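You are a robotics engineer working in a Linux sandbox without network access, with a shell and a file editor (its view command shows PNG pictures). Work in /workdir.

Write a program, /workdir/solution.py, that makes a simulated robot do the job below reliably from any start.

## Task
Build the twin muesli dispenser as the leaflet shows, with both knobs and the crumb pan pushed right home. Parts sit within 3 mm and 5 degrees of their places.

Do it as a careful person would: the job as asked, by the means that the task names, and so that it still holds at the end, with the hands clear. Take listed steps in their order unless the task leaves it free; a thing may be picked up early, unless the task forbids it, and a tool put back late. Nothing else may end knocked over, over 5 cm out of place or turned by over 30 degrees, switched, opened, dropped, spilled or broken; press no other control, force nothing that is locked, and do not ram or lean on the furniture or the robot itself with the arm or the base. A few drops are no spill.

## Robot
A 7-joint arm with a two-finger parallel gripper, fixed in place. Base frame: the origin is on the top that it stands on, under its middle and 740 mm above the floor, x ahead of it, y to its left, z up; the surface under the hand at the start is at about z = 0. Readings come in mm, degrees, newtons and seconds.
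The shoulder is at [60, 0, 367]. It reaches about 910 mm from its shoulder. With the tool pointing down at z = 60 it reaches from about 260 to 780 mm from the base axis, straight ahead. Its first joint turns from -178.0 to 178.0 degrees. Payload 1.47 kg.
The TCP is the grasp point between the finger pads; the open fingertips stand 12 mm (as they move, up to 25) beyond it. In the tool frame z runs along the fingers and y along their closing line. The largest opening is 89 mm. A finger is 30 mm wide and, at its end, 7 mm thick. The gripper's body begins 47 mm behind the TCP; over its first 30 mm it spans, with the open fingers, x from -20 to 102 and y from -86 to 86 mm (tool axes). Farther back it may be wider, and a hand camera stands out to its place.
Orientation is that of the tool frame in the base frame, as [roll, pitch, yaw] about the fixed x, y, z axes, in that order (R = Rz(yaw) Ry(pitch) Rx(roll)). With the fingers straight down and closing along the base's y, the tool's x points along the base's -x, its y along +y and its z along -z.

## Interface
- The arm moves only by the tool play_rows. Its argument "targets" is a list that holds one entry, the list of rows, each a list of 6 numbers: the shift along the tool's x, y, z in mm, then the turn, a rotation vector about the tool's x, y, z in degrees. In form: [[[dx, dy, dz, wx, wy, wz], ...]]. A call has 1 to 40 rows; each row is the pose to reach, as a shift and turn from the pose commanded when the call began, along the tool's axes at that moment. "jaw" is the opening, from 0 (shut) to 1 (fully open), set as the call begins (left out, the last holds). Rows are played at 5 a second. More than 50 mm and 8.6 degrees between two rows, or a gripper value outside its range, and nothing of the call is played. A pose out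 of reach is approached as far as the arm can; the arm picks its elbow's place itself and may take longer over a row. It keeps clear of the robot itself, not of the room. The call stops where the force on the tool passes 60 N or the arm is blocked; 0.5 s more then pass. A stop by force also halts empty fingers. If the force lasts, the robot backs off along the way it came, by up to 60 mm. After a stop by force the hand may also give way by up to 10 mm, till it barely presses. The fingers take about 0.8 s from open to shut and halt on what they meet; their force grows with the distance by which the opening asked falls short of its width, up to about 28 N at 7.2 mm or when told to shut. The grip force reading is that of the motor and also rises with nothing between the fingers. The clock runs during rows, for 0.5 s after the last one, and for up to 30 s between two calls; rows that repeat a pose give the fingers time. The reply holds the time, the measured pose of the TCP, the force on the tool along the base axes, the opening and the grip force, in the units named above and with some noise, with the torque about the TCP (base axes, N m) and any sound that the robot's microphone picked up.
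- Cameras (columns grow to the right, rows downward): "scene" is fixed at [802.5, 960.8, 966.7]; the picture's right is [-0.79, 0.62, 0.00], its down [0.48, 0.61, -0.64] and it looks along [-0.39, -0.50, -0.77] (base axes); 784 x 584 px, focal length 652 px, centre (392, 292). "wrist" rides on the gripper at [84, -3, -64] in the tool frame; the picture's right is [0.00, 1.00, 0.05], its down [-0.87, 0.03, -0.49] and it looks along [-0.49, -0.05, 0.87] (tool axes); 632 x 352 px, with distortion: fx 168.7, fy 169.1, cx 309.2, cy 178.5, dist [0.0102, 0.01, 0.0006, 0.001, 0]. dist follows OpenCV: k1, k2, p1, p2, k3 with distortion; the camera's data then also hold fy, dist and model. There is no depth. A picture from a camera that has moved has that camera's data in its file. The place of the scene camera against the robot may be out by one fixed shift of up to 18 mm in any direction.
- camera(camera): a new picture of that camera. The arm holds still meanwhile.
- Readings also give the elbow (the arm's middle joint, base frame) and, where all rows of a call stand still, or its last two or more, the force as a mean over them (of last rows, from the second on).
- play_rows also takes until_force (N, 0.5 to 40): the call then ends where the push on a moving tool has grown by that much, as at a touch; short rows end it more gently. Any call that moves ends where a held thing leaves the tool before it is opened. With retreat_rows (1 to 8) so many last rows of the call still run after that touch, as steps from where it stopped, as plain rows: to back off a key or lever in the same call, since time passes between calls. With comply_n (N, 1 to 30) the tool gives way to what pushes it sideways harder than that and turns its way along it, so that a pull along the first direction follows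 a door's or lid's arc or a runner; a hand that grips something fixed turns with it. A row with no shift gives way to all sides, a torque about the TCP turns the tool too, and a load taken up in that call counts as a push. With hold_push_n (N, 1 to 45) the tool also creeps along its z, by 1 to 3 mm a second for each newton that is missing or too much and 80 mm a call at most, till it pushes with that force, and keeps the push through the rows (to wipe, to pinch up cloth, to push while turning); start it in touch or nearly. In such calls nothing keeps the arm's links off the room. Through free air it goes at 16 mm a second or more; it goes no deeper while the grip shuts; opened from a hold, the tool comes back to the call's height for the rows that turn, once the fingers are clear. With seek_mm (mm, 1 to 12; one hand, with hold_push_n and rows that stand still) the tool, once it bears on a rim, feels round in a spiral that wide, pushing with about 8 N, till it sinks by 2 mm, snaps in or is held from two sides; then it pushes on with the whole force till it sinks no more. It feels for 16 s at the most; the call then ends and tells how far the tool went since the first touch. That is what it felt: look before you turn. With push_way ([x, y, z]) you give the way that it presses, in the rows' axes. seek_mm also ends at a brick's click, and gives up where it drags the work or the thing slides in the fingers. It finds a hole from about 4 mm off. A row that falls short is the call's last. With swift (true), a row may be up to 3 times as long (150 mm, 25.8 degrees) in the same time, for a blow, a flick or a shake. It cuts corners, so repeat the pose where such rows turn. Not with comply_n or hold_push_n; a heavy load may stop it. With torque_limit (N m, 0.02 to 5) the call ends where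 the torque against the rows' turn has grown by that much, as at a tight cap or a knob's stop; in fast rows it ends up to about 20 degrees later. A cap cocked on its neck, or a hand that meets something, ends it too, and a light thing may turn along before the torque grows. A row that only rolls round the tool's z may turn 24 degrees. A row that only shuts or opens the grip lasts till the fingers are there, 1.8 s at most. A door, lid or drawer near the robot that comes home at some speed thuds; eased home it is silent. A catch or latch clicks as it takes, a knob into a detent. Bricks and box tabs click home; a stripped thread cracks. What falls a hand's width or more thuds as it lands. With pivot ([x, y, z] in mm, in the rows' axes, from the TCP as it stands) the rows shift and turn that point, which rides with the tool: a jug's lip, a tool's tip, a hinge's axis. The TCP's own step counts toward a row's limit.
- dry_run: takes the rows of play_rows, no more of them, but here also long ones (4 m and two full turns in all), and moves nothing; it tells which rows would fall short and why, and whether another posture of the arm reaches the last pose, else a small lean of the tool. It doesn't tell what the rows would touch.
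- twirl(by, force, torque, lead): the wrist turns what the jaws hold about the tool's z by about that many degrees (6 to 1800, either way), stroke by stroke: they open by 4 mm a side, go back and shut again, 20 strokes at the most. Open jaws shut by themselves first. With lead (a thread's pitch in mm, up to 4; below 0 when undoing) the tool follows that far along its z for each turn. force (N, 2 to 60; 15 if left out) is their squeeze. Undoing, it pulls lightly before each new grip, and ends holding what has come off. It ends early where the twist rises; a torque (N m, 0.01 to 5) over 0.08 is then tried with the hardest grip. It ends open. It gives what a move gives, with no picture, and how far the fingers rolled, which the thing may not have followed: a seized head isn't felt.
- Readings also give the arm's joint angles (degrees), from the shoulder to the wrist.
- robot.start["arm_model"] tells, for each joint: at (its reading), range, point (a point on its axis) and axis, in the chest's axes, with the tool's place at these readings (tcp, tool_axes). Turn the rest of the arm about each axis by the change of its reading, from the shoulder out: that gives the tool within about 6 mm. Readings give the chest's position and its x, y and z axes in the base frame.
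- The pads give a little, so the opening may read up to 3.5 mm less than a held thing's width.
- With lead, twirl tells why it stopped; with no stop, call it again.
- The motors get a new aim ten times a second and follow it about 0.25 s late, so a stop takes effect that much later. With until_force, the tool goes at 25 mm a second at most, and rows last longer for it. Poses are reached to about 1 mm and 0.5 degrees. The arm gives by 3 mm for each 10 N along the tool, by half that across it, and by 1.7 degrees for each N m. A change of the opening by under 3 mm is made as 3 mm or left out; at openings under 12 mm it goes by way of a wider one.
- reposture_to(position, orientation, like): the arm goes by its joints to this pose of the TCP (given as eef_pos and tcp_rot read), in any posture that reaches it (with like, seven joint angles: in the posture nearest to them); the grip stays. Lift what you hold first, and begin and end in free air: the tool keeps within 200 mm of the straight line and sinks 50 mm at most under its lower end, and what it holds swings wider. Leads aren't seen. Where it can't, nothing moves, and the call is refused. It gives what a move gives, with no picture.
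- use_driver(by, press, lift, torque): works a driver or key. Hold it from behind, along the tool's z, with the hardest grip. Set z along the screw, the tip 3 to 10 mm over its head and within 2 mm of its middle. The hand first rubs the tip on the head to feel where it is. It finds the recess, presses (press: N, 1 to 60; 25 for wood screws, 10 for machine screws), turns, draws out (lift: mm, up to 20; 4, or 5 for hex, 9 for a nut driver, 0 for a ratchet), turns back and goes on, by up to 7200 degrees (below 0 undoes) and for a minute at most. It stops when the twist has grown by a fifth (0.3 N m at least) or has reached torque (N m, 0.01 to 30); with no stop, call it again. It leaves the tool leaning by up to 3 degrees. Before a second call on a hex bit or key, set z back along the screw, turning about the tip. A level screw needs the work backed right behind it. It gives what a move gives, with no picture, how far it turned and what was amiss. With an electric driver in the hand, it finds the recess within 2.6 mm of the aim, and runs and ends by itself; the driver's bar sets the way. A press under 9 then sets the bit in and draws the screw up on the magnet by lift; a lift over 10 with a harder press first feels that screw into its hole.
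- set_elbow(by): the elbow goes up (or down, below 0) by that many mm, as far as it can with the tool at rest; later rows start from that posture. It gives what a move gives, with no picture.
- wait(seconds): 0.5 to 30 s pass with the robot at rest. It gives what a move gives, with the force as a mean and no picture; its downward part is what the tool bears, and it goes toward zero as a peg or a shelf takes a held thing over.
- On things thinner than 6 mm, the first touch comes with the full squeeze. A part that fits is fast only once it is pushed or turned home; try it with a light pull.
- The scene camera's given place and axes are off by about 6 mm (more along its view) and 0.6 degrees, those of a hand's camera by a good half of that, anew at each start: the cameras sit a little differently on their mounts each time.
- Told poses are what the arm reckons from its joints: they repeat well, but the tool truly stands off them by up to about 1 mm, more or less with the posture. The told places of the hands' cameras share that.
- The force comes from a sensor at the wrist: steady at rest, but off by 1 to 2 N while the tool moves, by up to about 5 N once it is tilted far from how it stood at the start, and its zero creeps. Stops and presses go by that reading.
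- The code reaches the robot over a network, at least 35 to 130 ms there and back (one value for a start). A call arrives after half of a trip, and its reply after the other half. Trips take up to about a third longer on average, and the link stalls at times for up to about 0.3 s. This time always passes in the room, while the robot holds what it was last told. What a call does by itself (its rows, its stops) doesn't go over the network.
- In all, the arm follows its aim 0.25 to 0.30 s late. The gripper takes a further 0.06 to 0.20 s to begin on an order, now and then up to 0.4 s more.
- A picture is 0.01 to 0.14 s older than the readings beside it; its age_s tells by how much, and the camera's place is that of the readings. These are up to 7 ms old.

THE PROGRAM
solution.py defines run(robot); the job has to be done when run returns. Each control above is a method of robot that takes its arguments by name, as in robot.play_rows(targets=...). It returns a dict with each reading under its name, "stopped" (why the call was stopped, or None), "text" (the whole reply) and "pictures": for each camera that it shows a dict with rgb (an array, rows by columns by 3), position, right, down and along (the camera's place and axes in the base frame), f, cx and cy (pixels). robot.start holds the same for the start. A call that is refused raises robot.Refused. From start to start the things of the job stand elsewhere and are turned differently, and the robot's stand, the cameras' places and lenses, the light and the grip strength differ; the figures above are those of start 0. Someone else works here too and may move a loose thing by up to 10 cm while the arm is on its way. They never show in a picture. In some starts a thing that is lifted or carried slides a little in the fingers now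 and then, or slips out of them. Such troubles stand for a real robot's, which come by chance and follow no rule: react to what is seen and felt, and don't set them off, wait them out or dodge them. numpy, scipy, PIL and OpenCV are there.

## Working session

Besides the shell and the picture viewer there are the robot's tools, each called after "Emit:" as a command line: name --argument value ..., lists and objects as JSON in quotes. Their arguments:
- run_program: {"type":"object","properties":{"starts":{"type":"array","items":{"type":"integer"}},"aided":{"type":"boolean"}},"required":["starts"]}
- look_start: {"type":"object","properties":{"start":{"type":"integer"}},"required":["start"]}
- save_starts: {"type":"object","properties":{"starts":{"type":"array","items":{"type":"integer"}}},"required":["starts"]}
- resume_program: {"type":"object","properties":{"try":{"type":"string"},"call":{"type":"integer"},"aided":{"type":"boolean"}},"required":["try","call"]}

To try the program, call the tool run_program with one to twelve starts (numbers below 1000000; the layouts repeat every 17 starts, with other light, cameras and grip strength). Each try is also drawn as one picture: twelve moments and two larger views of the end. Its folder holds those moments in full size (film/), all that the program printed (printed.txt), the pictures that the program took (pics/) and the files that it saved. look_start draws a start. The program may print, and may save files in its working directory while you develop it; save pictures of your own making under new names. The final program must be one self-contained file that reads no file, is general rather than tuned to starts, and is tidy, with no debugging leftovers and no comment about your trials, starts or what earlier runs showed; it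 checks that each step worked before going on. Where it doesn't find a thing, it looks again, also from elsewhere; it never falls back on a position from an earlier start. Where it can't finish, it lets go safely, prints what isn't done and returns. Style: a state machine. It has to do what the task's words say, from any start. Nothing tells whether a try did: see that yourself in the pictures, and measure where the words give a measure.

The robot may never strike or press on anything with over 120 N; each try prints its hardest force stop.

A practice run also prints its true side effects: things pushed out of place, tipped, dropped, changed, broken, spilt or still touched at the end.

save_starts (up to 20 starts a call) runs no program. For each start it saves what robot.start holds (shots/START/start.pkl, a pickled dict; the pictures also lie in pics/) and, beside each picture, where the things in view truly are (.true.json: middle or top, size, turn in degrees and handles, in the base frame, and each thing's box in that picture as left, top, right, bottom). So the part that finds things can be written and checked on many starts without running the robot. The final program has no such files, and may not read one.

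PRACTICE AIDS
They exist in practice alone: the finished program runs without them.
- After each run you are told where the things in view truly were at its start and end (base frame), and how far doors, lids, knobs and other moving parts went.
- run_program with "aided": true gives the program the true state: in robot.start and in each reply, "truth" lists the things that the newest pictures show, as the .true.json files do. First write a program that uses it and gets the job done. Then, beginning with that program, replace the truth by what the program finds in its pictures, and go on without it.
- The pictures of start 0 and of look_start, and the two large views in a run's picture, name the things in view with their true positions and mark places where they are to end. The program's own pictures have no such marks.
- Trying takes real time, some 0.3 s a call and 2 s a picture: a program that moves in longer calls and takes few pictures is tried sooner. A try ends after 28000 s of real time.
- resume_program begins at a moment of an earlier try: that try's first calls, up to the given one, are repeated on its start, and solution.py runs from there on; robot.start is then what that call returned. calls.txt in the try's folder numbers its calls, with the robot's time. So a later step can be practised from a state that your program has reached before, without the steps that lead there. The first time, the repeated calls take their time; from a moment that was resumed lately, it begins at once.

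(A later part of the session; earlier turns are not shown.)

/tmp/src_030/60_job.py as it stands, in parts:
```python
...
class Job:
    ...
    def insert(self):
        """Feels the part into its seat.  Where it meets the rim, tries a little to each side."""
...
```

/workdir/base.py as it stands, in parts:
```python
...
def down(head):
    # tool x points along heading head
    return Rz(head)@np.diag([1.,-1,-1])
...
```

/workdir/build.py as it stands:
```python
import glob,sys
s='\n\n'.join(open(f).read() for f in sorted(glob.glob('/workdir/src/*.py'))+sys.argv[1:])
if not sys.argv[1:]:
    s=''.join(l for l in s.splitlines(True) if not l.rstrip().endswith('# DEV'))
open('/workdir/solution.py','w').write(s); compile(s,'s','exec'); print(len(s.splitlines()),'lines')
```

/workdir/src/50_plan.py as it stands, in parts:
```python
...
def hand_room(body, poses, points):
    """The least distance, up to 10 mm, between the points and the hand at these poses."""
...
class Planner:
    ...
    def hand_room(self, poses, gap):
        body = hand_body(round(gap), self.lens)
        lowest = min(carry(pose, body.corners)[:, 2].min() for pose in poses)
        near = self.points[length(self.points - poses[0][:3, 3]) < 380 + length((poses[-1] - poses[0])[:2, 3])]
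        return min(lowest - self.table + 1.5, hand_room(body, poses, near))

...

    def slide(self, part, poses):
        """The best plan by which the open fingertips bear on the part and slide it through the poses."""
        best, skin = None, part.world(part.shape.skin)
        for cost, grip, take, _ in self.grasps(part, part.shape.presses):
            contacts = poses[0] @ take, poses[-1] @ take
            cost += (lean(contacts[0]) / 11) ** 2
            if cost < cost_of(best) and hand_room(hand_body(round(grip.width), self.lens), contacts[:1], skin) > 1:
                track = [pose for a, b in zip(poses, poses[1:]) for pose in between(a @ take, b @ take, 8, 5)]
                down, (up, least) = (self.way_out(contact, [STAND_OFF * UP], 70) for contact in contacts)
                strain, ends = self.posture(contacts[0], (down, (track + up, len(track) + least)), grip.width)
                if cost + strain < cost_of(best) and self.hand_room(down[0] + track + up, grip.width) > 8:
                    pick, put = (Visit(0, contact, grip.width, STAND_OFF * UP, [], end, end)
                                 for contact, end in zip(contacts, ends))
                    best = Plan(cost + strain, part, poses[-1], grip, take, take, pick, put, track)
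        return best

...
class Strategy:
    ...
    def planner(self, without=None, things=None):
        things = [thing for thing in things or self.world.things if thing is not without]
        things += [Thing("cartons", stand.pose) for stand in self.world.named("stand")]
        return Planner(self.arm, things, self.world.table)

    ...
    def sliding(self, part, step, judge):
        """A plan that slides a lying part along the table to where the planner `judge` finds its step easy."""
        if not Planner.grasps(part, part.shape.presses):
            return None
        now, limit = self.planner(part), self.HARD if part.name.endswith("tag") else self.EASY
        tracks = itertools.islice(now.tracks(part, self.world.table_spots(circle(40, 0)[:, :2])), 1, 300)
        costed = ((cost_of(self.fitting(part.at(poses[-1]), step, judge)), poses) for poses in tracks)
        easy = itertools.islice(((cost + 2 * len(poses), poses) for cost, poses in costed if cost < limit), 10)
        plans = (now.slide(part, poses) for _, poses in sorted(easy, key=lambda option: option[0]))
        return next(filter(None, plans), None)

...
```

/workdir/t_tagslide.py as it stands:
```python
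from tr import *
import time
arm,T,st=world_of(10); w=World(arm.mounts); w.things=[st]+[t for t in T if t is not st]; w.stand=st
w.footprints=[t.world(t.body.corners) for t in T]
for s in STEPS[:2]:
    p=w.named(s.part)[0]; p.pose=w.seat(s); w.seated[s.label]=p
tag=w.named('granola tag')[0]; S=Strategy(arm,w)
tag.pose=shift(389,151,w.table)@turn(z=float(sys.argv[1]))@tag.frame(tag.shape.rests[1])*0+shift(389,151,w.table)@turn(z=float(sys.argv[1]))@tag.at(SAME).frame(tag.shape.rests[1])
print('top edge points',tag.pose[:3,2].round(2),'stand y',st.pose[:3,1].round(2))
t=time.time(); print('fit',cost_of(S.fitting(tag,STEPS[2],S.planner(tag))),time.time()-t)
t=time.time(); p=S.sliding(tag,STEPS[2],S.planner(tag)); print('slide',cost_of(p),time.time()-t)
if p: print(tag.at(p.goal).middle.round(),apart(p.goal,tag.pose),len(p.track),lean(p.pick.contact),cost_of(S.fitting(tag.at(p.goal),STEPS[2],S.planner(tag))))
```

```bash
cd /workdir; cat src/20_parts.py; cat x_resume.py x_stop2.py x_log.py; ls runs | tail -12
```

```text
# --------------------------------------------------------------------------
# The things on the table, at nominal size
# --------------------------------------------------------------------------

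# A way to hold a part.  `frame` is the place between the pads (y: the closing
# line, z: along the fingers), about whose y the tool may lean by up to `span`.
# `bites` are the lengths by which the fingertips may pass that place, the best first.
# A `shallow` grip takes the edges of a flat thing with the pads' foremost corners.
# Once lifted, the part may `swing` down between the pads by up to so many degrees.
Grip = namedtuple("Grip", "frame width bites cost shallow span swing", defaults=[False, 180, 0])

SAME, HALF_TURN, DOWN = np.eye(4), turn(z=180), turn(x=180)


class Shape:
    """One kind of thing.

    `twins` are the turns that leave it looking the same, `rests` the ways in
    which it can lie (the usual one first), and `hue` names its colour.  Other things
    can lie on its `ledges`, each given by its middle, half its width and half its depth.
    What tips over easily is given a wider `berth` by the hand.  The `presses` are
    like grips, but the fingers stay open and bear on a face, to slide the thing along.
    """

    def __init__(self, solids, spacing, twins=(SAME,), rests=(SAME,), grips=(), hue=None,
                 clear=False, ledges=(), berth=0, presses=()):
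        self.body, self.presses = Body(solids), presses
        self.twins, self.grips, self.hue, self.clear, self.ledges = twins, grips, hue, clear, ledges
        self.rests = [shift(z=-carry(rest, self.body.corners)[:, 2].min())
                      @ shift(*-carry(rest, self.body.middle)[:2]) @ rest for rest in rests]
        self.outline = Outline(self.body, spacing)
        self.skin = self.body.skin(max(4.0, 1.4 * spacing))
        self.bounds = self.skin + berth * np.sign(self.skin - self.body.middle)
        cloud = np.random.default_rng(0).uniform(self.skin.min(0), self.skin.max(0), (600, 3))
        self.core = cloud[self.body.distance(cloud) < 0][:60]


def stand_shape():
    solids = [box(-160, 160, -85, 85, 0, 8.5), box(-160, 160, 61, 71.5, 8.5, 111.6),
              box(-160, 160, -35, -7, 111.6, 125), box(-160, 160, 27, 71.5, 111.6, 125),
              box(-48, 48, -7, 27, 111.6, 125)]
    for side in (-1, 1):
        solids += [box(side * 88, side * 160, -7, 27, 111.6, 125),
                   box(side * 106.7, side * 112.7, -85, 58, 8.5, 16.5)]
        solids += [wall + (side * 128.2, -24, 0)
                   for wall in walls((28.7, 5.6, 125), (28.7, 5.6, 137), 3)]
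    return Shape(solids, 4, ledges=[((0, 18, 125), 160, 53), ((0, 0, 8.5), 160, 85)])


def pan_shape():
    rim = loft(oblong(104, 54, 4.5), oblong(100, 50, 4.5), oblong(105, 55, 14), oblong(102.5, 52.5, 14))
    solids = [box(-104, 104, -54, 54, 0, 4.5), box(-25, 25, -54.5, -50.5, 2, 36.3)]
    solids += [rim[rim[:, axis] * side > 0] for axis in (0, 1) for side in (-1, 1)]
    return Shape(solids, 2.5, grips=[Grip(shift(0, -52.5, 27) @ DOWN, 4, (10, 4), 0)])


def tag_shape(hue):
    solids = [loft(oblong(24, 1.2, 0), oblong(25, 2, 2), oblong(25, 2, 45))]
    grips = [Grip(shift(x, 0, 38) @ DOWN, 4, (15, 8, 3), abs(x)) for x in (0, -12, 12, -24, 24)]
    grips += [Grip(shift(z=35) @ turn(z=90) @ DOWN, 50, (10,), 30)]
    grips += [Grip(shift(0, 4, z) @ turn(x=90) @ turn(z=90), 50, (4,), 40 + abs(z - 34), True) for z in (34, 40, 22, 8)]
    grips += [Grip(shift(x, 4, 22.5) @ turn(x=90), 45, (4,), 60 + abs(x), True) for x in (0, -18, 18)]
    presses = [Grip(shift(0, 2, 22.5) @ turn(x=90) @ turn(z=angle), 14, (-4, -9), 0, True, 60)
               for angle in range(0, 180, 15)]
    return Shape(solids, 1.5, (SAME, HALF_TURN), (SAME, turn(x=90)), grips, hue, berth=2.5, presses=presses)


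def chute_shape():
    solids = [loft(oblong(17.4, 14.4, 0), oblong(19.4, 16.4, 3), oblong(19.4, 16.4, 24)),
              box(-28, 28, -23, 23, 24, 27)]
    for side in (-1, 1):
        solids += [box(side * 25, side * 28, -23, 23, 24, 94), box(-28, 28, side * 20, side * 23, 24, 45.5)]
        solids += [box(end * 8.6, end * 28, side * 20, side * 23, 45.5, 94) for end in (-1, 1)]
    grips = [Grip(shift(z=76) @ turn(z=90) @ DOWN, 56, (16, 6, -4), 0), Grip(shift(z=76) @ DOWN, 46, (16, 6, -4), 3)]
    grips += [Grip(shift(26.5, 0, 86) @ turn(z=90) @ DOWN, 3, (10, 4), 20),
              Grip(shift(0, 21.5, 86) @ DOWN, 3, (10, 4), 20)]
    return Shape(solids, 2, (SAME, HALF_TURN), (SAME, turn(x=90), turn(y=90), DOWN), grips, "red")


def wheel_shape():
    """Its axle lies along y."""
    solids = [carry(turn(x=90), loft(circle(8, -28), circle(8, 28)))]
    solids += [carry(turn(y=angle), box(-22.5, 22.5, -18.5, 18.5, -1.5, 1.5)) for angle in (0, 60, 120)]
    twins = [turn(y=angle) @ end for angle in range(0, 360, 60) for end in (SAME, HALF_TURN)]
    grips = [Grip(DOWN, 56, (11, 8), 0), Grip(turn(x=90), 40.5, (11,), 15), Grip(turn(z=90) @ DOWN, 45, (11,), 20)]
    return Shape(solids, 2, twins, (SAME, turn(x=90)), grips, "blue")


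def knob_shape():
    """Its shaft points along y, from the outer face of its head."""
    shaft = carry(turn(z=30), loft(circle(4.6, 24, 6), circle(4.6, 67, 6), circle(2.7, 72, 6)))
    solids = [loft(circle(9, 0), circle(9, 0.8)), loft(circle(15.5, 0.8), circle(15.5, 24)), shaft]
    grips = [Grip(shift(y=y) @ turn(y=roll) @ turn(z=90) @ DOWN, 31.5, (9, 5), cost + abs(roll) / 10)
             for roll in (0, -15, 15, 30) for y, cost in ((1, 0), (12, 10))]
    return Shape([carry(turn(x=-90), solid) for solid in solids], 1.5,
                 [turn(y=angle) for angle in range(0, 360, 60)], (SAME, turn(x=90)), grips, "dark")


def hopper_shape():
    solids = [box(-24.4, 24.4, -19.4, 19.4, 0, 17), loft(oblong(24.4, 19.4, 17), oblong(55, 42.5, 48.5))]
    solids += walls((55, 42.5, 48.5), (55, 42.5, 149), 3)
    grips = [Grip(shift(x, 41, 134) @ DOWN, 3, (15, 6), abs(x) / 3) for x in (0, -20, 20)]
    grips += [Grip(shift(53.5, y, 134) @ turn(z=90) @ DOWN, 3, (15, 6), 4 + abs(y) / 3) for y in (0, -12, 12)]
    grips += [Grip(shift(z=-2) @ turn(z=side), width, (17, 11), 20, span=90) for side, width in ((0, 38.8), (90, 48.8))]
    presses = [Grip(turn(z=side) @ shift(0, half, 99) @ turn(x=90) @ turn(z=angle), 60, (-4,), 0, True, 45)
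               for side, half in ((0, 42.5), (90, 55)) for angle in range(0, 180, 30)]
    return Shape(solids, 2.5, (SAME, HALF_TURN), (SAME, turn(x=90), turn(y=90), DOWN), grips,
                 clear=True, presses=presses)


def lid_shape():
    solids = [loft(oblong(49.3, 36.8, 0), oblong(51.3, 38.8, 2), oblong(51.3, 38.8, 8)),
              box(-57, 57, -44.5, 44.5, 8, 11),
              loft(circle(6, 11), circle(6, 22)), loft(circle(11, 22), circle(11, 33))]
    grips = [Grip(shift(z=27.5) @ turn(z=angle) @ DOWN, 22, (11, 5), 0) for angle in range(0, 180, 15)]
    presses = [Grip(shift(x, y, 11) @ turn(z=angle) @ DOWN, 14, (-4, -9), 0, True, 60)
               for x, y in ((44, -31), (46, 0), (44, 31), (0, 33)) for angle in range(0, 180, 15)]
    return Shape(solids, 2, (SAME, HALF_TURN), grips=grips, ledges=[((0, 0, 11), 57, 44)], presses=presses)


def rest_shape():
    solids = [box(-56.5, 56.5, -40, 40, 0, 6), box(-53.2, -25.2, 19.2, 28.4, 6, 17),
              box(-53.2, -44.2, 19.2, 28.4, 17, 23), box(-34.2, -25.2, 19.2, 28.4, 17, 23)]
    solids += [wall + (25.7, -20.3, 0) for wall in walls((28.6, 5.6, 6), (28.6, 5.6, 18), 3)]
    return Shape(solids, 3, hue="wood", ledges=[((0, 0, 6), 60, 44)])


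def holder_shape():
    solids = [box(-50, 50, -40, 40, 0, 5.5)] + walls((35.5, 30.8, 5.5), (35.5, 30.8, 23), 10.3)
    return Shape(solids, 3, (SAME, HALF_TURN), (SAME, DOWN), hue="wood")


def leaflet_shape():
    board = loft(oblong(221.5, 1.5, 0) + (0, -100, 0), oblong(221.5, 1.5, 280) + (0, 50, 0))
    return Shape([box(-221.5, 221.5, -101.5, 101.5, 0, 3), board], 8)


SHAPES = {
    "stand": stand_shape(), "pan": pan_shape(),
    "muesli tag": tag_shape("green"), "granola tag": tag_shape("orange"),
    "chute": chute_shape(), "wheel": wheel_shape(), "knob": knob_shape(),
    "hopper": hopper_shape(), "lid": lid_shape(), "rest": rest_shape(), "holder": holder_shape(),
    "leaflet": leaflet_shape(),
    "cartons": Shape([box(-950, -730, 35, 260, 0, 235)], 8),  # on the next table, as seen from the stand
}

# The leaflet's steps.  Each part has its `seat` on the stand (x: to the right as
# seen from the front, y: to the back) and goes `into` another.  Where the hand has
# no room at the seat, it sets the part down `short` of it, to the front.  The
# `legs` lead from there out into the open; the part comes in along them.
Step = namedtuple("Step", "label part seat into legs short", defaults=[0])
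SIDES = (("left", -68), ("right", 68))
STEPS = [
    Step("crumb pan", "pan", shift(0, 5, 10), "stand", [(0, 0, 21), (0, -60, 0)], 55),
    Step("muesli tag", "muesli tag", shift(-128.2, -24, 125), "stand", [(0, 0, 26)]),
    Step("granola tag", "granola tag", shift(128.2, -24, 125), "stand", [(0, 0, 26)]),
    *[Step(f"{side} chute", "chute", shift(x, 10, 101), "stand", [(0, 0, 38)]) for side, x in SIDES],
    *[Step(f"{side} wheel", "wheel", shift(x, 10, 154.5), f"{side} chute", [(0, 0, 76)]) for side, x in SIDES],
    *[Step(f"{side} knob", "knob", shift(x, -40.5, 154.5), f"{side} wheel", [(0, -57, 0)]) for side, x in SIDES],
    *[Step(f"{side} hopper", "hopper", shift(x, 10, 181), f"{side} chute", [(0, 0, 28)]) for side, x in SIDES],
    *[Step(f"{side} lid", "lid", shift(x, 10, 322), f"{side} hopper", [(0, 0, 22)]) for side, x in SIDES],
]
# The parts that are pushed home, and the point on each that takes the push.
PUSH_POINTS = {"pan": (0, -54.5, 20), "knob": (0, 0, 0)}


class Thing:
    """A shape at a place and a size."""

    def __init__(self, name, pose, size=1.0, body=None, askew=False):
        self.name, self.pose, self.size = name, pose, size
        self.shape = SHAPES.get(name)
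        self.body = body or self.shape.body
        self.askew = askew  # whether it leans on something, rather than lying in one of its ways
        self.views, self.score = [], 0  # the best pictures of it at this place, and how well they show it

    def at(self, pose):
        return Thing(self.name, pose, self.size, self.body, self.askew)

    def world(self, points):
        return carry(self.pose, np.asarray(points, float) * self.size)

    def local(self, points):
        return carry(inverse(self.pose), points) / self.size

    def frame(self, nominal):
        """Where a pose that is given on the nominal shape lies."""
        return self.pose @ shift(*nominal[:3, 3] * (self.size - 1)) @ nominal

    @property
    def middle(self):
        return self.world(self.body.middle)

    @property
    def foot(self):
        return self.world(self.body.corners)[:, 2].min()

    def hides(self, points, eye):
        """Which of the points it hides from the eye."""
        rays, middle = unit(points - eye), self.middle - eye
        near = length(middle - (rays @ middle)[:, None] * rays) < self.body.radius * self.size
        index = np.flatnonzero(near)
        for first in range(0, len(index), 4000):
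            batch = index[first:first + 4000]
            near[batch] = self.body.hides(self.local(points[batch]), self.local(eye))
        return near
# ---- DEV: rebuild the Job from a log, and go on in a given state
def rebuild(robot,run,n):
    L=pickle.load(open(f'/workdir/runs/{run}/log.pkl','rb')); x=[s for s in L['shots'] if s['n']<=n][-1]
    now=robot.start; spy=Spy(robot); spy.start=L['start']; spy.n=n; j=Job(spy); J[0]=j; j.arm.take({**now,'stopped':None},pose_of(now))
    j.arm.mounts.update(x['mounts']); w=j.world; w.things=[Thing(*t) for t in x['things']]; w.stand=w.things[0]; w.scene_known=True
    w.seated={k:w.things[i] for k,i in x['seated'].items()}; j.hold=x['hold']; j.part=w.things[x['part']] if x['part'] is not None else None
    j.step=next((s for s in STEPS if s.label==x['step']),None)
    w.footprints=[Thing(*t).world(SHAPES[t[0]].body.corners) for t in next(s for s in L['shots'] if s['state']=='approach')['things']]
    if j.hold is not None:
        g=j.part.shape.grips[0]._replace(width=j.arm.gap+1); goal=min(w.goals(j.step),key=lambda g:apart(g,j.arm.pose@inverse(j.hold))[1])
        put=j.strategy.planner(j.part).visit(j.part.at(goal),j.hold,g.width,w.legs(j.step)); j.plan=Plan(0,j.part,goal,g,j.hold,j.hold,put,put)
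    return j
def go(j,state,until):
    while state is not State.DONE and not until(j,state):
        try: state=getattr(j,state.name.lower())()
        except Stuck as e: print(f'{state.name}: {e}'); j.troubles[len(j.world.seated)]+=1; state=State.RECOVER
# ---- DEV: stop after the knobs
_choose=Job.choose
def choose(s):
    r=_choose(s)
    return State.DONE if s.step and s.step.part=='hopper' else r
Job.choose=choose
# ---- DEV logging
import pickle,re,time
np.set_printoptions(precision=1,suppress=True,linewidth=200)
_print=print; _log=open('log.txt','w',buffering=1)
def print(*a):
    _print(*a,file=_log)
    if str(a[0])[:1] not in '# ' and 'dropped' not in a[0]: _print(*a)
LOG=dict(shots=[]); J=[None,'']
NAMES={'crumb pan':'pan','paddle wheel':'wheel','portion knob':'knob','hopper lid':'lid','dispenser stand':'stand','parts rest':'rest','hopper holder':'holder'}
def six(T): return np.r_[T[:3,3],turn_vector(T)]
class Spy:
    def __init__(s,r): s.r=r; s.start=r.start; s.Refused=r.Refused; s.n=0
    def __getattr__(s,k):
        def f(**a):
            j=J[0]
            try: o=getattr(s.r,k)(**a); s.n+=1
            except s.Refused as e: print("    refused",k,e,j.arm.joints.round(),np.round(a.get("like",0))); raise
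            if k=='camera':
                w=j.world; arm=j.arm
                LOG['shots'].append(dict(n=s.n,cam=a['camera'],state=J[1],pose=arm.pose,joints=arm.joints,gap=arm.gap,truth=o.get('truth'),hold=j.hold,step=j.step and j.step.label,
                    part=w.things.index(j.part) if j.part in w.things else None,things=[(t.name,t.pose,t.size) for t in w.things],mounts=dict(arm.mounts),seated={k:w.things.index(t) for k,t in w.seated.items()}))
            else:
                extra={x:o[x] for x in o if x not in ('stopped','text','clock','eef_pos','tcp_rot','force','wrist_torque','finger_gap','grip_force','joint angles','elbow','truth','pictures','chest position','chest axes') and 'mean' not in x and 'joints allow' not in x and 'stopped in' not in x and 'played' not in x and 'so far' not in x}
                if o['stopped'] or extra: print(f'    #{s.n} {k}',(o['stopped'] or '')[:70],extra or '','F',o.get('force'),o['joint angles'] if 'block' in (o['stopped'] or '') else '')
            return o
        return f
NOTE=[]
def true_thing(t,size):
    n=NAMES.get(t['name'],t['name'])
    if n not in SHAPES: return None
    R=turn(z=t['yaw'])
    if n=='leaflet': size=t['size'][0]/443
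    if n=='hopper' and t['tilt']>45:
        h=t['foot_top_z'][1]-t['foot_top_z'][0]; R=R@(turn(x=-90) if h<98*size else turn(y=90))
    if n=='holder' and t['tilt']>100: R=R@DOWN
    return Thing(n,shift(*t['centre'])@R@shift(*-SHAPES[n].body.middle*size),size)
def judge(w):
    T=[t for x in LOG['shots'][-40 if J[1]=='search' else -2:] for t in x['truth'] or [] if 'centre' in t]; o=[]
    for t in w.things:
        d=min([length(t.middle-x['centre']) for x in T if NAMES.get(x['name'],x['name'])==t.name]+[999])
        if d>4 and t.name not in('leaflet','holder') or t.score<.5 and t.shape.grips and J[1]=='search': o.append(f"{t.name}:{d:.0f}mm|{t.score*100:.0f}")
    return ' '.join(o)+f' missing {w.missing()}'
def f1(v): return ','.join(f'{round(float(x),1)+0:g}' if abs(x)<9.9 else f'{x:.0f}' for x in v)
def spy_state(name):
    f=getattr(Job,name)
    def g(s):
        J[:]=s,name; t=time.process_time(); a=s.arm; x=''; r=None
        try: r=f(s); return r
        finally:
            if name=='choose' and s.plan and r==State.APPROACH: x=f"== {s.step.label if s.step else 'park '+s.part.name} cost {s.plan.cost:.0f} w{s.plan.grip.width:.0f} lean {lean(s.plan.pick.contact):.0f},{lean(s.plan.put.contact):.0f}"
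            if name=='search' or name=='approach' and not r: x=judge(s.world)
            if name in('grasp','slide'): x=f"gap {a.gap}"+(f' F{a.force}' if name=='slide' else '')
            if name=='insert' and s.hold is not None: x=f"off {f1(((a.pose@inverse(s.hold))-s.goal)[:3,3]@s.world.stand.pose[:3,:3])}"
            print(f"#{a.robot.n} {name}>{r and r.name[:4]} {x} "+' '.join(NOTE)+(f" cpu{time.process_time()-t:.0f}" if time.process_time()-t>6 else '')); NOTE.clear()
            if name in('check','recover','survey','search'): LOG['start']=a.robot.start; pickle.dump(LOG,open('log.pkl','wb'))
    setattr(Job,name,g)
def spy_fit(name):
    f=getattr(World,name)
    def g(s,*a,**k):
        t=s.stand if 'stand' in name else a[0]; p=s.seat(a[1]) if 'seat' in name else t.pose; m=t.at(p).middle; r=f(s,*a,**k)
        R=J[0].arm.pose[:3,:3] if 'held' in name else s.stand.pose[:3,:3]
        if 'held' in name: t=t.at(s.seen)
        q=min((t.pose@w for w in t.shape.twins),key=lambda q:apart(p,q)[1])
        d=np.r_[(t.middle-m)@R,turn_vector(q@inverse(p))@R]
        NOTE.append(f"{name[7:] or t.name[:4]}[{f1(d[[0,2,4]] if 'held' in name else d if 'seat' in name else d[[0,1,5]])}|{float(r)*100:.0f}]"); return r
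    setattr(World,name,g)
for _s in ('follow','follow_held','follow_stand','follow_seated'): spy_fit(_s)
_creep=Job.creep
def creep(s,end,way,free,*x,**kw):
    a=s.arm; take=a.take; tr=[]; R=s.world.stand.pose[:3,:3]
    def t(*k): take(*k); tr.append(np.r_[(a.pose[:3,3]-end)@R,(a.force-free)@R])
    a.take=t; r='?'
    try: r=_creep(s,end,way,free,*x,**kw); return r
    finally:
        del a.take; LOG.setdefault('creeps',[]).append((a.robot.n,s.step and s.step.label,np.array(tr)))
        if tr: NOTE.append(f"creep({f1([r]) if isinstance(r,float) else r} Fmax {f1(abs(np.array(tr))[:,3:].max(0))})")
Job.creep=creep
for _s in State:
    if hasattr(Job,_s.name.lower()): spy_state(_s.name.lower())
def final(j):
    import resource
    T=j.arm.robot.r.camera(camera='scene').get('truth') or []; w=j.world; o=[]
    T=T+[t for x in LOG['shots'][-6:] for t in x['truth'] or []]
    st=[t for t in T if 'stand' in t['name']]
    if st:
        S=shift(*st[0]['centre']-w.stand.middle)@w.stand.pose
        for s in [s for s in STEPS if s.label in w.seated]:
            m=Thing(s.part,w.stand.at(S).frame(s.seat),w.stand.size).middle
            c=[t for t in T if NAMES.get(t['name'],t['name'])==s.part]
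            if not c: o.append(s.label+' unseen'); continue
            t=min(c,key=lambda t:length(m-t['centre'])); d=(t['centre']-m)@S[:3,:3]; a=(t['yaw']-st[0]['yaw']+90)%180-90; tl=(t['tilt']+45)%90-45
            if length(d)>2.4 or abs(a)>2 or abs(tl)>2: o.append(f"{s.label}[{f1(d)};{a:.0f},{tl:.0f}]")
    print('END',*o,'mem',resource.getrusage(resource.RUSAGE_SELF).ru_maxrss//1000)
_sway=World.sway
def sway(s,t,*a):
    r=_sway(s,t,*a); NOTE.append(f"sway {r:.1f}/{[x['tilt'] for x in LOG['shots'][-1]['truth'] or [] if x['name']==t.name]}"); return r
World.sway=sway
_centre=Job.centre
def centre(s,f):
    r=_centre(s,f); NOTE.append(f"centre({f1(np.array(s.walls)-np.mean(s.walls[:2]))})" if r else "NOWALL"); return r
Job.centre=centre
_seek=Arm.seek
def seek(s,*a):
    p=s.pose; _seek(s,*a); NOTE.append(f"SEEK({f1((s.pose-p)[:3,3])})")
Arm.seek=seek
def run(robot):
    try: Job(Spy(robot)).run()
    finally:
        try: final(J[0])
        except Exception as e: print('judge failed',repr(e))
        LOG['start']=robot.start; pickle.dump(LOG,open('log.pkl','wb'))
067_start155
068_start153
068_start155
069_start156
069_start157
069_start158
069_start159
070_start160
070_start162
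070_start163
070_start178
071_start163
```

```bash
cd /workdir; export OMP_NUM_THREADS=1 OPENBLAS_NUM_THREADS=1
cat > /tmp/e.py <<'E'
import sys; sys.path.insert(0,'/workdir'); from ed import *
sub(PLAN,'''    def slide(self, part, poses):
        """The best plan by which the open fingertips bear on the part and slide it through the poses."""''','''    def slide(self, part, poses, berth):
        """The best plan by which the open fingertips bear on the part and slide it through the poses."""''')
sub(PLAN,"self.hand_room(down[0] + track + up, grip.width) > 8:","self.hand_room(down[0] + track + up, grip.width) > berth:")
sub(PLAN,'''        now, limit = self.planner(part), self.HARD if part.name.endswith("tag") else self.EASY
''','''        now = self.planner(part)
        limit, choice, berth = (self.HARD, 4, 3) if part.name.endswith("tag") else (self.EASY, 10, 8)
''')
sub(PLAN,"if cost < limit), 10)","if cost < limit), choice)")
sub(PLAN,"now.slide(part, poses) for","now.slide(part, poses, berth) for")
E
python3 /tmp/e.py; python3 build.py
(timeout 100 python3 -u t_tagslide.py -114 > a.txt 2>&1 &) ; timeout 100 python3 -u t_tagslide.py 66 > b.txt 2>&1; sleep 15; cat a.txt b.txt; sed "s/hopper/chute/; s/knobs/tags/" x_stop2.py > x_stop4.py; python3 build.py x_log.py x_stop4.py
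```

```text
2531 lines
top edge points [-0.91  0.41  0.  ] stand y [-0.87  0.5   0.  ]
fit 1000.0 0.5842852592468262
30 [205. -21.] 123 slide 1000.0 43.2s
top edge points [ 0.91 -0.41  0.  ] stand y [-0.87  0.5   0.  ]
fit 1000.0 1.2815613746643066
slide 16.690757623558135 18.283618211746216
[419. 151.   1.] (np.float64(28.86986757558389), np.float64(15.000000000000018)) 5 29.999999999999993 103.86243159670954
2657 lines
```

Emit:
run_program --starts '[163,155]' --aided true

```text
start 163: the program ran to its end; ended at 440 s after 273 calls; force stops 0; side effects: none; picture: runs/072_start163/film.png
truly, at the start (base frame, mm): crumb pan middle [448.0, -126.0, 18.0], turned 63.0 degrees; muesli tag middle [621.0, 38.0, 29.0], turned -145.0 degrees; chute middle [138.0, -219.0, 48.0], turned 0.0 degrees; paddle wheel middle [229.0, -226.0, 20.0], turned 67.0 degrees; portion knob middle [547.0, 227.0, 22.0], turned -4.0 degrees; hopper middle [17.0, -271.0, 85.0], turned 72.0 degrees; hopper lid middle [234.0, -406.0, 16.0], turned -7.0 degrees; granola tag middle [614.0, 212.0, 29.0], turned 177.0 degrees; chute middle [350.0, 258.0, 48.0], turned -27.0 degrees; paddle wheel middle [496.0, 154.0, 20.0], turned 37.0 degrees; portion knob middle [537.0, 24.0, 22.0], turned 55.0 degrees; hopper middle [446.0, 408.0, 76.0], turned 163.0 degrees; hopper lid middle [330.0, -283.0, 16.0], turned -119.0 degrees; dispenser stand middle [295.0, -21.0, 70.0], turned 60.0 degrees; parts rest middle [577.0, 40.0, 11.0], turned 45.0 degrees
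truly, at the end (base frame, mm): crumb pan middle [290.0, -19.0, 28.0], turned 60.0 degrees; muesli tag middle [248.0, -146.0, 152.0], turned -120.0 degrees; chute middle [138.0, -219.0, 48.0], turned 0.0 degrees; paddle wheel middle [229.0, -226.0, 20.0], turned 67.0 degrees; portion knob middle [547.0, 227.0, 22.0], turned -4.0 degrees; hopper middle [17.0, -271.0, 85.0], turned 72.0 degrees; hopper lid middle [234.0, -406.0, 16.0], turned -7.0 degrees; granola tag middle [383.0, 80.0, 152.0], turned -120.0 degrees; chute middle [350.0, 258.0, 48.0], turned -27.0 degrees; paddle wheel middle [496.0, 154.0, 20.0], turned 37.0 degrees; portion knob middle [537.0, 24.0, 22.0], turned 55.0 degrees; hopper middle [446.0, 408.0, 76.0], turned 163.0 degrees; hopper lid middle [330.0, -283.0, 16.0], turned -119.0 degrees; dispenser stand middle [295.0, -21.0, 70.0], turned 60.0 degrees; parts rest middle [577.0, 41.0, 11.0], turned 45.0 degrees; hopper holder middle [466.0, 302.0, 11.0], turned -120.0 degrees
APPROACH: the pan is not where it was
END mem 708

start 155: the program ran to its end; ended at 368 s after 246 calls; force stops 0; side effects: none; picture: runs/072_start155/film.png
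truly, at the start (base frame, mm): crumb pan middle [302.0, 413.0, 16.0], turned 124.0 degrees; muesli tag middle [227.0, 635.0, 26.0], turned -48.0 degrees; chute middle [236.0, 115.0, 44.0], turned 133.0 degrees; paddle wheel middle [329.0, 169.0, 18.0], turned 107.0 degrees; portion knob middle [537.0, -15.0, 20.0], turned 166.0 degrees; hopper middle [270.0, 2.0, 79.0], turned -58.0 degrees; hopper lid middle [448.0, 197.0, 15.0], turned 131.0 degrees; granola tag middle [475.0, 15.0, 26.0], turned -21.0 degrees; chute middle [22.0, 480.0, 44.0], turned -62.0 degrees; paddle wheel middle [112.0, 603.0, 18.0], turned 139.0 degrees; portion knob middle [274.0, 591.0, 20.0], turned 138.0 degrees; hopper middle [-45.0, 632.0, 70.0], turned 139.0 degrees; hopper lid middle [99.0, 753.0, 15.0], turned -86.0 degrees; dispenser stand middle [172.0, 335.0, 65.0], turned 123.0 degrees; leaflet middle [-234.0, 476.0, 135.0], turned 123.0 degrees; hopper holder middle [-104.0, 594.0, 10.0], turned -46.0 degrees
truly, at the end (base frame, mm): crumb pan middle [168.0, 332.0, 26.0], turned 123.0 degrees; muesli tag middle [257.0, 244.0, 141.0], turned -57.0 degrees; chute middle [236.0, 115.0, 44.0], turned 133.0 degrees; paddle wheel middle [329.0, 169.0, 18.0], turned 107.0 degrees; portion knob middle [537.0, -13.0, 20.0], turned 164.0 degrees; hopper middle [270.0, 2.0, 79.0], turned -58.0 degrees; hopper lid middle [448.0, 197.0, 15.0], turned 131.0 degrees; granola tag middle [124.0, 451.0, 141.0], turned -57.0 degrees; chute middle [22.0, 480.0, 44.0], turned -62.0 degrees; paddle wheel middle [112.0, 603.0, 18.0], turned 139.0 degrees; portion knob middle [274.0, 591.0, 20.0], turned 138.0 degrees; hopper middle [-45.0, 632.0, 70.0], turned 139.0 degrees; hopper lid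 middle [99.0, 753.0, 15.0], turned -86.0 degrees; dispenser stand middle [172.0, 335.0, 65.0], turned 123.0 degrees; parts rest middle [248.0, 617.0, 10.0], turned 138.0 degrees; hopper holder middle [-104.0, 594.0, 10.0], turned -46.0 degrees
END mem 644
```

```bash
cd /workdir; cat a.txt | tr -d '\0' | tail -3; for r in 072_start163 072_start155; do grep -E "lower|steady|choose|check" runs/$r/log.txt | cut -c1-330; done; python3 build.py; awk 'length>120' solution.py | wc -l; grep -c DEV solution.py; cp solution.py solution_v7.py.txt; rm -rf /tmp/src_v7; cp -r src /tmp/src_v7; cat judge.py
```

```text
top edge points [-0.91  0.41  0.  ] stand y [-0.87  0.5   0.  ]
fit 1000.0 0.5842852592468262
30 [205. -21.] 123 slide 1000.0 43.2s
#74 choose>APPR == crumb pan cost 6 w4 lean 0,0 
#83 choose>APPR == crumb pan cost 6 w4 lean 0,0 
#116 lower>RELE  creep(2.1 Fmax 1,0.3,4.1)
#146 check>CHOO  stand[0,0.3,0|66] seated[-0.3,-0.9,2.3,1.8,0,-0.1|55]
#146 choose>APPR == muesli tag cost 16 w4 lean 0,0  cpu9
#199 lower>RELE  creep(-0.1 Fmax 0.3,0.5,2.7) centre(0.6,-0.6,-0.7,0.6,-0.2,0.1)
#201 steady>WITH  sway -0.8/[0]
#206 check>CHOO  stand[0.3,0.1,0|70] seated[0.1,0.5,-0.1,-1,0,-0.5|60]
#206 choose>APPR == granola tag cost 1 w4 lean 0,0 
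#265 lower>RELE  creep(-0.1 Fmax 0.6,0.8,5.6) centre(0.6,-0.6,-0.5,0.6,-0.5,0.4,-0.5)
#267 steady>WITH  sway 0.8/[0]
#272 check>CHOO  stand[0.3,0.2,0|67] seated[0.7,-0.3,1,1.1,-0.7,1.1|62]
#272 choose>APPR == right chute cost 8 w58 lean 0,0  cpu6
#55 choose>APPR == crumb pan cost 9 w4 lean 0,0 
#87 lower>RELE  creep(1.2 Fmax 0.2,0.5,3.3)
#121 check>CHOO  stand[0.6,-0.3,-0.3|64] seated[-1.3,-1.3,1.6,2.3,-0.5,-0.1|58]
#121 choose>APPR == muesli tag cost 1 w4 lean 0,0 
#172 lower>RELE  creep(0.2 Fmax 0.5,1.4,5.3) centre(0.5,-0.5,-0.4,0.2)
#174 steady>WITH  sway -1.9/[0]
#179 check>CHOO  stand[0,0.1,0|73] seated[0.6,0.7,-0.3,-1.6,0.1,-0.9|68]
#179 choose>APPR == granola tag cost 2 w4 lean 0,0 
#238 lower>RELE  creep(0.1 Fmax 0.4,0.5,2.4) centre(0.6,-0.6,-0.4,-0.4,0.5,-0.5,0.6)
#240 steady>WITH  sway -0.4/[0]
#245 check>CHOO  stand[0.1,0.1,-0.1|73] seated[-0.2,1,0.3,1.2,0.3,0.3|71]
#245 choose>APPR == left chute cost 6 w44 lean 0,0 
2531 lines
0
0
# usage: judge.py < lines "start: stand x y z turn | pan x y z t | m ... "
import sys, numpy as np
NOM={'pan':[(0,5,-41)],'m':[(-128.2,-24,79)],'g':[(128.2,-24,79)],'c':[(-68,10,79.5),(68,10,79.5)],'w':[(-68,10,86),(68,10,86)],
     'k':[(-68,-4.5,86),(68,-4.5,86)],'h':[(-68,10,187),(68,10,187)],'l':[(-68,10,271),(68,10,271)]}
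for line in sys.stdin:
    if ':' not in line: continue
    n,rest=line.split(':'); items=[p.split() for p in rest.split('|')]
    S=np.array(items[0][1:],float); P=[(p[0],np.array(p[1:],float)) for p in items[1:]]
    s=np.mean([(v[2]-S[2])/271 for k,v in P if k=='l'])
    best=None
    for a in np.arange(-.5,.51,.1):
        t=np.radians(S[3]+a); R=np.array([[np.cos(t),-np.sin(t),0],[np.sin(t),np.cos(t),0],[0,0,1]])
        D=[(k,min(((v[:3]-S[:3])@R-s*np.array(q) for q in NOM[k]),key=np.linalg.norm),(v[3]-S[3]+90)%180-90) for k,v in P]
        if items[0][0]=='S':
            m=np.mean([d for k,d,_ in D if k in 'cmg'],0)*(1,1,0); D=[(k,d-m,a) for k,d,a in D]
        e=sum(d@d for _,d,_ in D)
        if best is None or e<best[0]: best=e,D
    D=best[1]
    print(n,len(P),'parts, scale %.3f, worst %.1f mm, worst turn %.0f:'%(s,max(np.linalg.norm(d) for _,d,_ in D),max(abs(a) for *_,a in D)),
          *[f"{k}{d.round(1).tolist()}" for k,d,a in D if np.linalg.norm(d)>1.9])
```

Emit:
run_program --starts '[164,165,183,167]'

```text
start 164: the program ran to its end; ended at 1245 s after 858 calls; force stops 0; side effects: none; picture: runs/073_start164/film.png
truly, at the start (base frame, mm): crumb pan middle [460.0, 192.0, 13.0], turned 83.0 degrees; muesli tag middle [528.0, 1.0, 23.0], turned -86.0 degrees; chute middle [203.0, -23.0, 41.0], turned 79.0 degrees; paddle wheel middle [304.0, -45.0, 15.0], turned 103.0 degrees; portion knob middle [499.0, -70.0, 17.0], turned 98.0 degrees; hopper middle [279.0, -206.0, 77.0], turned -66.0 degrees; hopper lid middle [484.0, -196.0, 11.0], turned -94.0 degrees; granola tag middle [439.0, 434.0, 23.0], turned -69.0 degrees; chute middle [221.0, 670.0, 41.0], turned 128.0 degrees; paddle wheel middle [318.0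, 443.0, 15.0], turned 57.0 degrees; portion knob middle [456.0, 348.0, 17.0], turned 161.0 degrees; hopper middle [148.0, 525.0, 69.0], turned 38.0 degrees; hopper lid middle [394.0, 637.0, 11.0], turned 69.0 degrees; leaflet middle [-43.0, 545.0, 131.0], turned 95.0 degrees; hopper holder middle [284.0, 545.0, 6.0], turned 114.0 degrees; dispenser stand middle [273.0, 192.0, 63.0], turned 89.0 degrees
truly, at the end (base frame, mm): crumb pan middle [268.0, 193.0, 23.0], turned 89.0 degrees; muesli tag middle [295.0, 66.0, 141.0], turned 89.0 degrees; chute middle [261.0, 126.0, 141.0], turned 89.0 degrees; paddle wheel middle [263.0, 259.0, 148.0], turned -91.0 degrees; portion knob middle [279.0, 258.0, 148.0], turned 89.0 degrees; hopper middle [264.0, 259.0, 247.0], turned 88.0 degrees; hopper lid middle [262.0, 126.0, 330.0], turned -92.0 degrees; granola tag middle [299.0, 318.0, 141.0], turned -91.0 degrees; chute middle [264.0, 259.0, 141.0], turned 89.0 degrees; paddle wheel middle [260.0, 126.0, 148.0], turned 89.0 degrees; portion knob middle [276.0, 126.0, 148.0], turned 89.0 degrees; hopper middle [262.0, 127.0, 247.0], turned 89.0 degrees; hopper lid middle [263.0, 259.0, 330.0], turned 88.0 degrees; dispenser stand middle [273.0, 192.0, 63.0], turned 89.0 degrees
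GRASP: stopped in row 7: the held thing left the tool; the commanded pose is now the measured one
The dispenser is built.

start 165: the program ran to its end; ended at 1279 s after 818 calls; force stops 0; side effects: none; picture: runs/073_start165/film.png
truly, at the start (base frame, mm): crumb pan middle [442.0, 301.0, 14.0], turned 98.0 degrees; muesli tag middle [438.0, -143.0, 24.0], turned -150.0 degrees; chute middle [196.0, 51.0, 42.0], turned 90.0 degrees; paddle wheel middle [393.0, 81.0, 17.0], turned 90.0 degrees; portion knob middle [510.0, 94.0, 18.0], turned 115.0 degrees; hopper middle [224.0, -66.0, 77.0], turned -88.0 degrees; hopper lid middle [400.0, 483.0, 13.0], turned -97.0 degrees; granola tag middle [486.0, 145.0, 24.0], turned -67.0 degrees; chute middle [160.0, 517.0, 42.0], turned 152.0 degrees; paddle wheel middle [284.0, 512.0, 17.0], turned 95.0 degrees; portion knob middle [369.0, -132.0, 18.0], turned 19.0 degrees; hopper middle [172.0, 639.0, 68.0], turned 89.0 degrees; hopper lid middle [369.0, 636.0, 13.0], turned 82.0 degrees; dispenser stand middle [265.0, 304.0, 63.0], turned 96.0 degrees; leaflet middle [-52.0, 642.0, 132.0], turned 102.0 degrees
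truly, at the end (base frame, mm): crumb pan middle [260.0, 304.0, 24.0], turned 96.0 degrees; muesli tag middle [302.0, 185.0, 138.0], turned -84.0 degrees; chute middle [249.0, 367.0, 139.0], turned 96.0 degrees; paddle wheel middle [262.0, 239.0, 145.0], turned 97.0 degrees; portion knob middle [263.0, 369.0, 145.0], turned 96.0 degrees; hopper middle [249.0, 367.0, 241.0], turned -84.0 degrees; hopper lid middle [262.0, 240.0, 321.0], turned 98.0 degrees; granola tag middle [274.0, 428.0, 138.0], turned -84.0 degrees; chute middle [263.0, 239.0, 139.0], turned -83.0 degrees; paddle wheel middle [248.0, 367.0, 145.0], turned 96.0 degrees; portion knob middle [277.0, 240.0, 145.0], turned 97.0 degrees; hopper middle [262.0, 239.0, 241.0], turned 98.0 degrees; hopper lid middle [249.0, 367.0, 321.0], turned 96.0 degrees; dispenser stand middle [265.0, 304.0, 63.0], turned 96.0 degrees
GRASP: stopped in row 2: the held thing left the tool; the commanded pose is now the measured one
The dispenser is built.

start 183: the simulator could not run this start; take another

start 167: the program ran to its end; ended at 1882 s after 1071 calls; force stops 0; side effects: none; picture: runs/073_start167/film.png
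truly, at the start (base frame, mm): crumb pan middle [479.0, 16.0, 16.0], turned 89.0 degrees; muesli tag middle [360.0, -341.0, 27.0], turned 84.0 degrees; chute middle [226.0, -139.0, 46.0], turned 40.0 degrees; paddle wheel middle [307.0, -125.0, 18.0], turned 87.0 degrees; portion knob middle [424.0, -224.0, 20.0], turned 80.0 degrees; hopper middle [219.0, -316.0, 75.0], turned -131.0 degrees; hopper lid middle [529.0, 257.0, 14.0], turned 58.0 degrees; granola tag middle [484.0, -155.0, 27.0], turned -114.0 degrees; chute middle [287.0, 391.0, 46.0], turned -52.0 degrees; paddle wheel middle [362.0, 331.0, 18.0], turned 74.0 degrees; portion knob middle [389.0, -278.0, 20.0], turned -96.0 degrees; hopper middle [427.0, 463.0, 84.0], turned -93.0 degrees; hopper lid middle [617.0, 520.0, 14.0], turned 170.0 degrees; parts rest middle [444.0, -173.0, 9.0], turned 77.0 degrees; dispenser stand middle [306.0, 94.0, 68.0], turned 76.0 degrees
truly, at the end (base frame, mm): crumb pan middle [301.0, 95.0, 26.0], turned 76.0 degrees; muesli tag middle [299.0, -40.0, 150.0], turned 75.0 degrees; chute middle [279.0, 28.0, 151.0], turned 76.0 degrees; paddle wheel middle [311.0, 165.0, 158.0], turned -104.0 degrees; portion knob middle [295.0, 24.0, 158.0], turned 76.0 degrees; hopper middle [279.0, 29.0, 262.0], turned -104.0 degrees; hopper lid middle [311.0, 165.0, 349.0], turned 76.0 degrees; granola tag middle [362.0, 217.0, 150.0], turned -104.0 degrees; chute middle [312.0, 165.0, 151.0], turned 76.0 degrees; paddle wheel middle [279.0, 28.0, 158.0], turned 76.0 degrees; portion knob middle [327.0, 161.0, 158.0], turned 76.0 degrees; hopper middle [312.0, 165.0, 262.0], turned -104.0 degrees; hopper lid middle [279.0, 29.0, 349.0], turned -104.0 degrees
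APPROACH: the hopper is gone
APPROACH: the hopper is not where it was
GRASP: stopped in row 5: the held thing left the tool; the commanded pose is now the measured one
CHOOSE: there is no way to take the hopper
GRASP: stopped in row 4: the held thing left the tool; the commanded pose is now the measured one
The dispenser is built.
```

```bash
cd /workdir; python3 judge.py <<'E'
164: s 273 192 63 89|pan 268 193 23 89|m 295 66 141 89|c 261 126 141 89|w 263 259 148 -91|k 279 258 148 89|h 264 259 247 88|l 262 126 330 -92|g 299 318 141 -91|c 264 259 141 89|w 260 126 148 89|k 276 126 148 89|h 262 127 247 89|l 263 259 330 88
165: s 265 304 63 96|pan 260 304 24 96|m 302 185 138 -84|c 249 367 139 96|w 262 239 145 97|k 263 369 145 96|h 249 367 241 -84|l 262 240 321 98|g 274 428 138 -84|c 263 239 139 -83|w 248 367 145 96|k 277 240 145 97|h 262 239 241 98|l 249 367 321 96
167: s 306 94 68 76|pan 301 95 26 76|m 299 -40 150 75|c 279 28 151 76|w 311 165 158 -104|k 295 24 158 76|h 279 29 262 -104|l 311 165 349 76|g 362 217 150 -104|c 312 165 151 76|w 279 28 158 76|k 327 161 158 76|h 312 165 262 -104|l 279 29 349 -104
E
ls -la --time-style=full-iso runs | tail -6; for r in runs/073*; do echo $r; ls --time-style=full-iso -l $r | head -8; done; free -m; ps aux --sort=-%cpu | head -5
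```

```text
164 13 parts, scale 0.985, worst 2.2 mm, worst turn 1: w[0.8, 2.0, 0.3]
165 13 parts, scale 0.952, worst 1.5 mm, worst turn 2:
167 13 parts, scale 1.037, worst 1.6 mm, worst turn 1:
drwxr-xr-x   4 agent agent 4096 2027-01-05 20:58:33.991629795 +0000 071_start163
drwxr-xr-x   4 agent agent 4096 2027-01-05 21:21:22.531687517 +0000 072_start155
drwxr-xr-x   4 agent agent 4096 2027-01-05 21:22:23.579690092 +0000 072_start163
drwxr-xr-x   4 agent agent 4096 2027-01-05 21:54:01.803083630 +0000 073_start164
drwxr-xr-x   4 agent agent 4096 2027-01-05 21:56:03.119088747 +0000 073_start165
drwxr-xr-x   4 agent agent 4096 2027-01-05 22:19:40.979148550 +0000 073_start167
runs/073_start164
total 1660
-rw-r--r-- 1 agent agent   18548 1970-01-01 00:00:00.000000000 +0000 calls.txt
drwxr-xr-x 2 agent agent    4096 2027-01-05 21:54:01.575083621 +0000 film
-rw-r--r-- 1 agent agent 1512882 1970-01-01 00:00:00.000000000 +0000 film.png
drwxr-xr-x 2 agent agent   20480 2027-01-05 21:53:23.434879840 +0000 pics
-rw-r--r-- 1 agent agent     122 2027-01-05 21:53:26.962847654 +0000 printed.txt
-rw-r--r-- 1 agent agent  131488 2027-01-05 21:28:08.020403757 +0000 solution.py
runs/073_start165
total 1520
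-rw-r--r-- 1 agent agent   17619 1970-01-01 00:00:00.000000000 +0000 calls.txt
drwxr-xr-x 2 agent agent    4096 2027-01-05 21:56:02.835088735 +0000 film
-rw-r--r-- 1 agent agent 1370961 1970-01-01 00:00:00.000000000 +0000 film.png
drwxr-xr-x 2 agent agent   20480 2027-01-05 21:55:26.895486006 +0000 pics
-rw-r--r-- 1 agent agent     122 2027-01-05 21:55:29.963087349 +0000 printed.txt
-rw-r--r-- 1 agent agent  131488 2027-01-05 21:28:07.623179443 +0000 solution.py
runs/073_start167
total 1584
-rw-r--r-- 1 agent agent   23693 1970-01-01 00:00:00.000000000 +0000 calls.txt
drwxr-xr-x 2 agent agent    4096 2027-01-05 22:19:40.895148547 +0000 film
-rw-r--r-- 1 agent agent 1429122 1970-01-01 00:00:00.000000000 +0000 film.png
drwxr-xr-x 2 agent agent   20480 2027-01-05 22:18:46.820971170 +0000 pics
-rw-r--r-- 1 agent agent     333 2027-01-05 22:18:50.121300161 +0000 printed.txt
-rw-r--r-- 1 agent agent  131488 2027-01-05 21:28:06.955727116 +0000 solution.py
               total        used        free      shared  buff/cache   available
Mem:            3984         402        3478          13         389        3582
Swap:              0           0           0
USER       PID %CPU %MEM    VSZ   RSS TTY      STAT START   TIME COMMAND
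root         1  0.3  0.3  67888 15924 ?        S<Ll Jan04   7:52 /process_api --firecracker-init --addr 0.0.0.0:2024 --max-ws-buffer-size 32768 --block-local-connections --log-vsock-port 5002 --control-vsock-port 5001 --listen-vsock-port 2024 --tcp-readiness-only --auth-required
root      9541  0.2  0.0      0     0 ?        I    Jan04   4:46 [kdamond.0]
root        51  0.1  0.0      0     0 ?        S    Jan04   3:00 [kswapd0]
```

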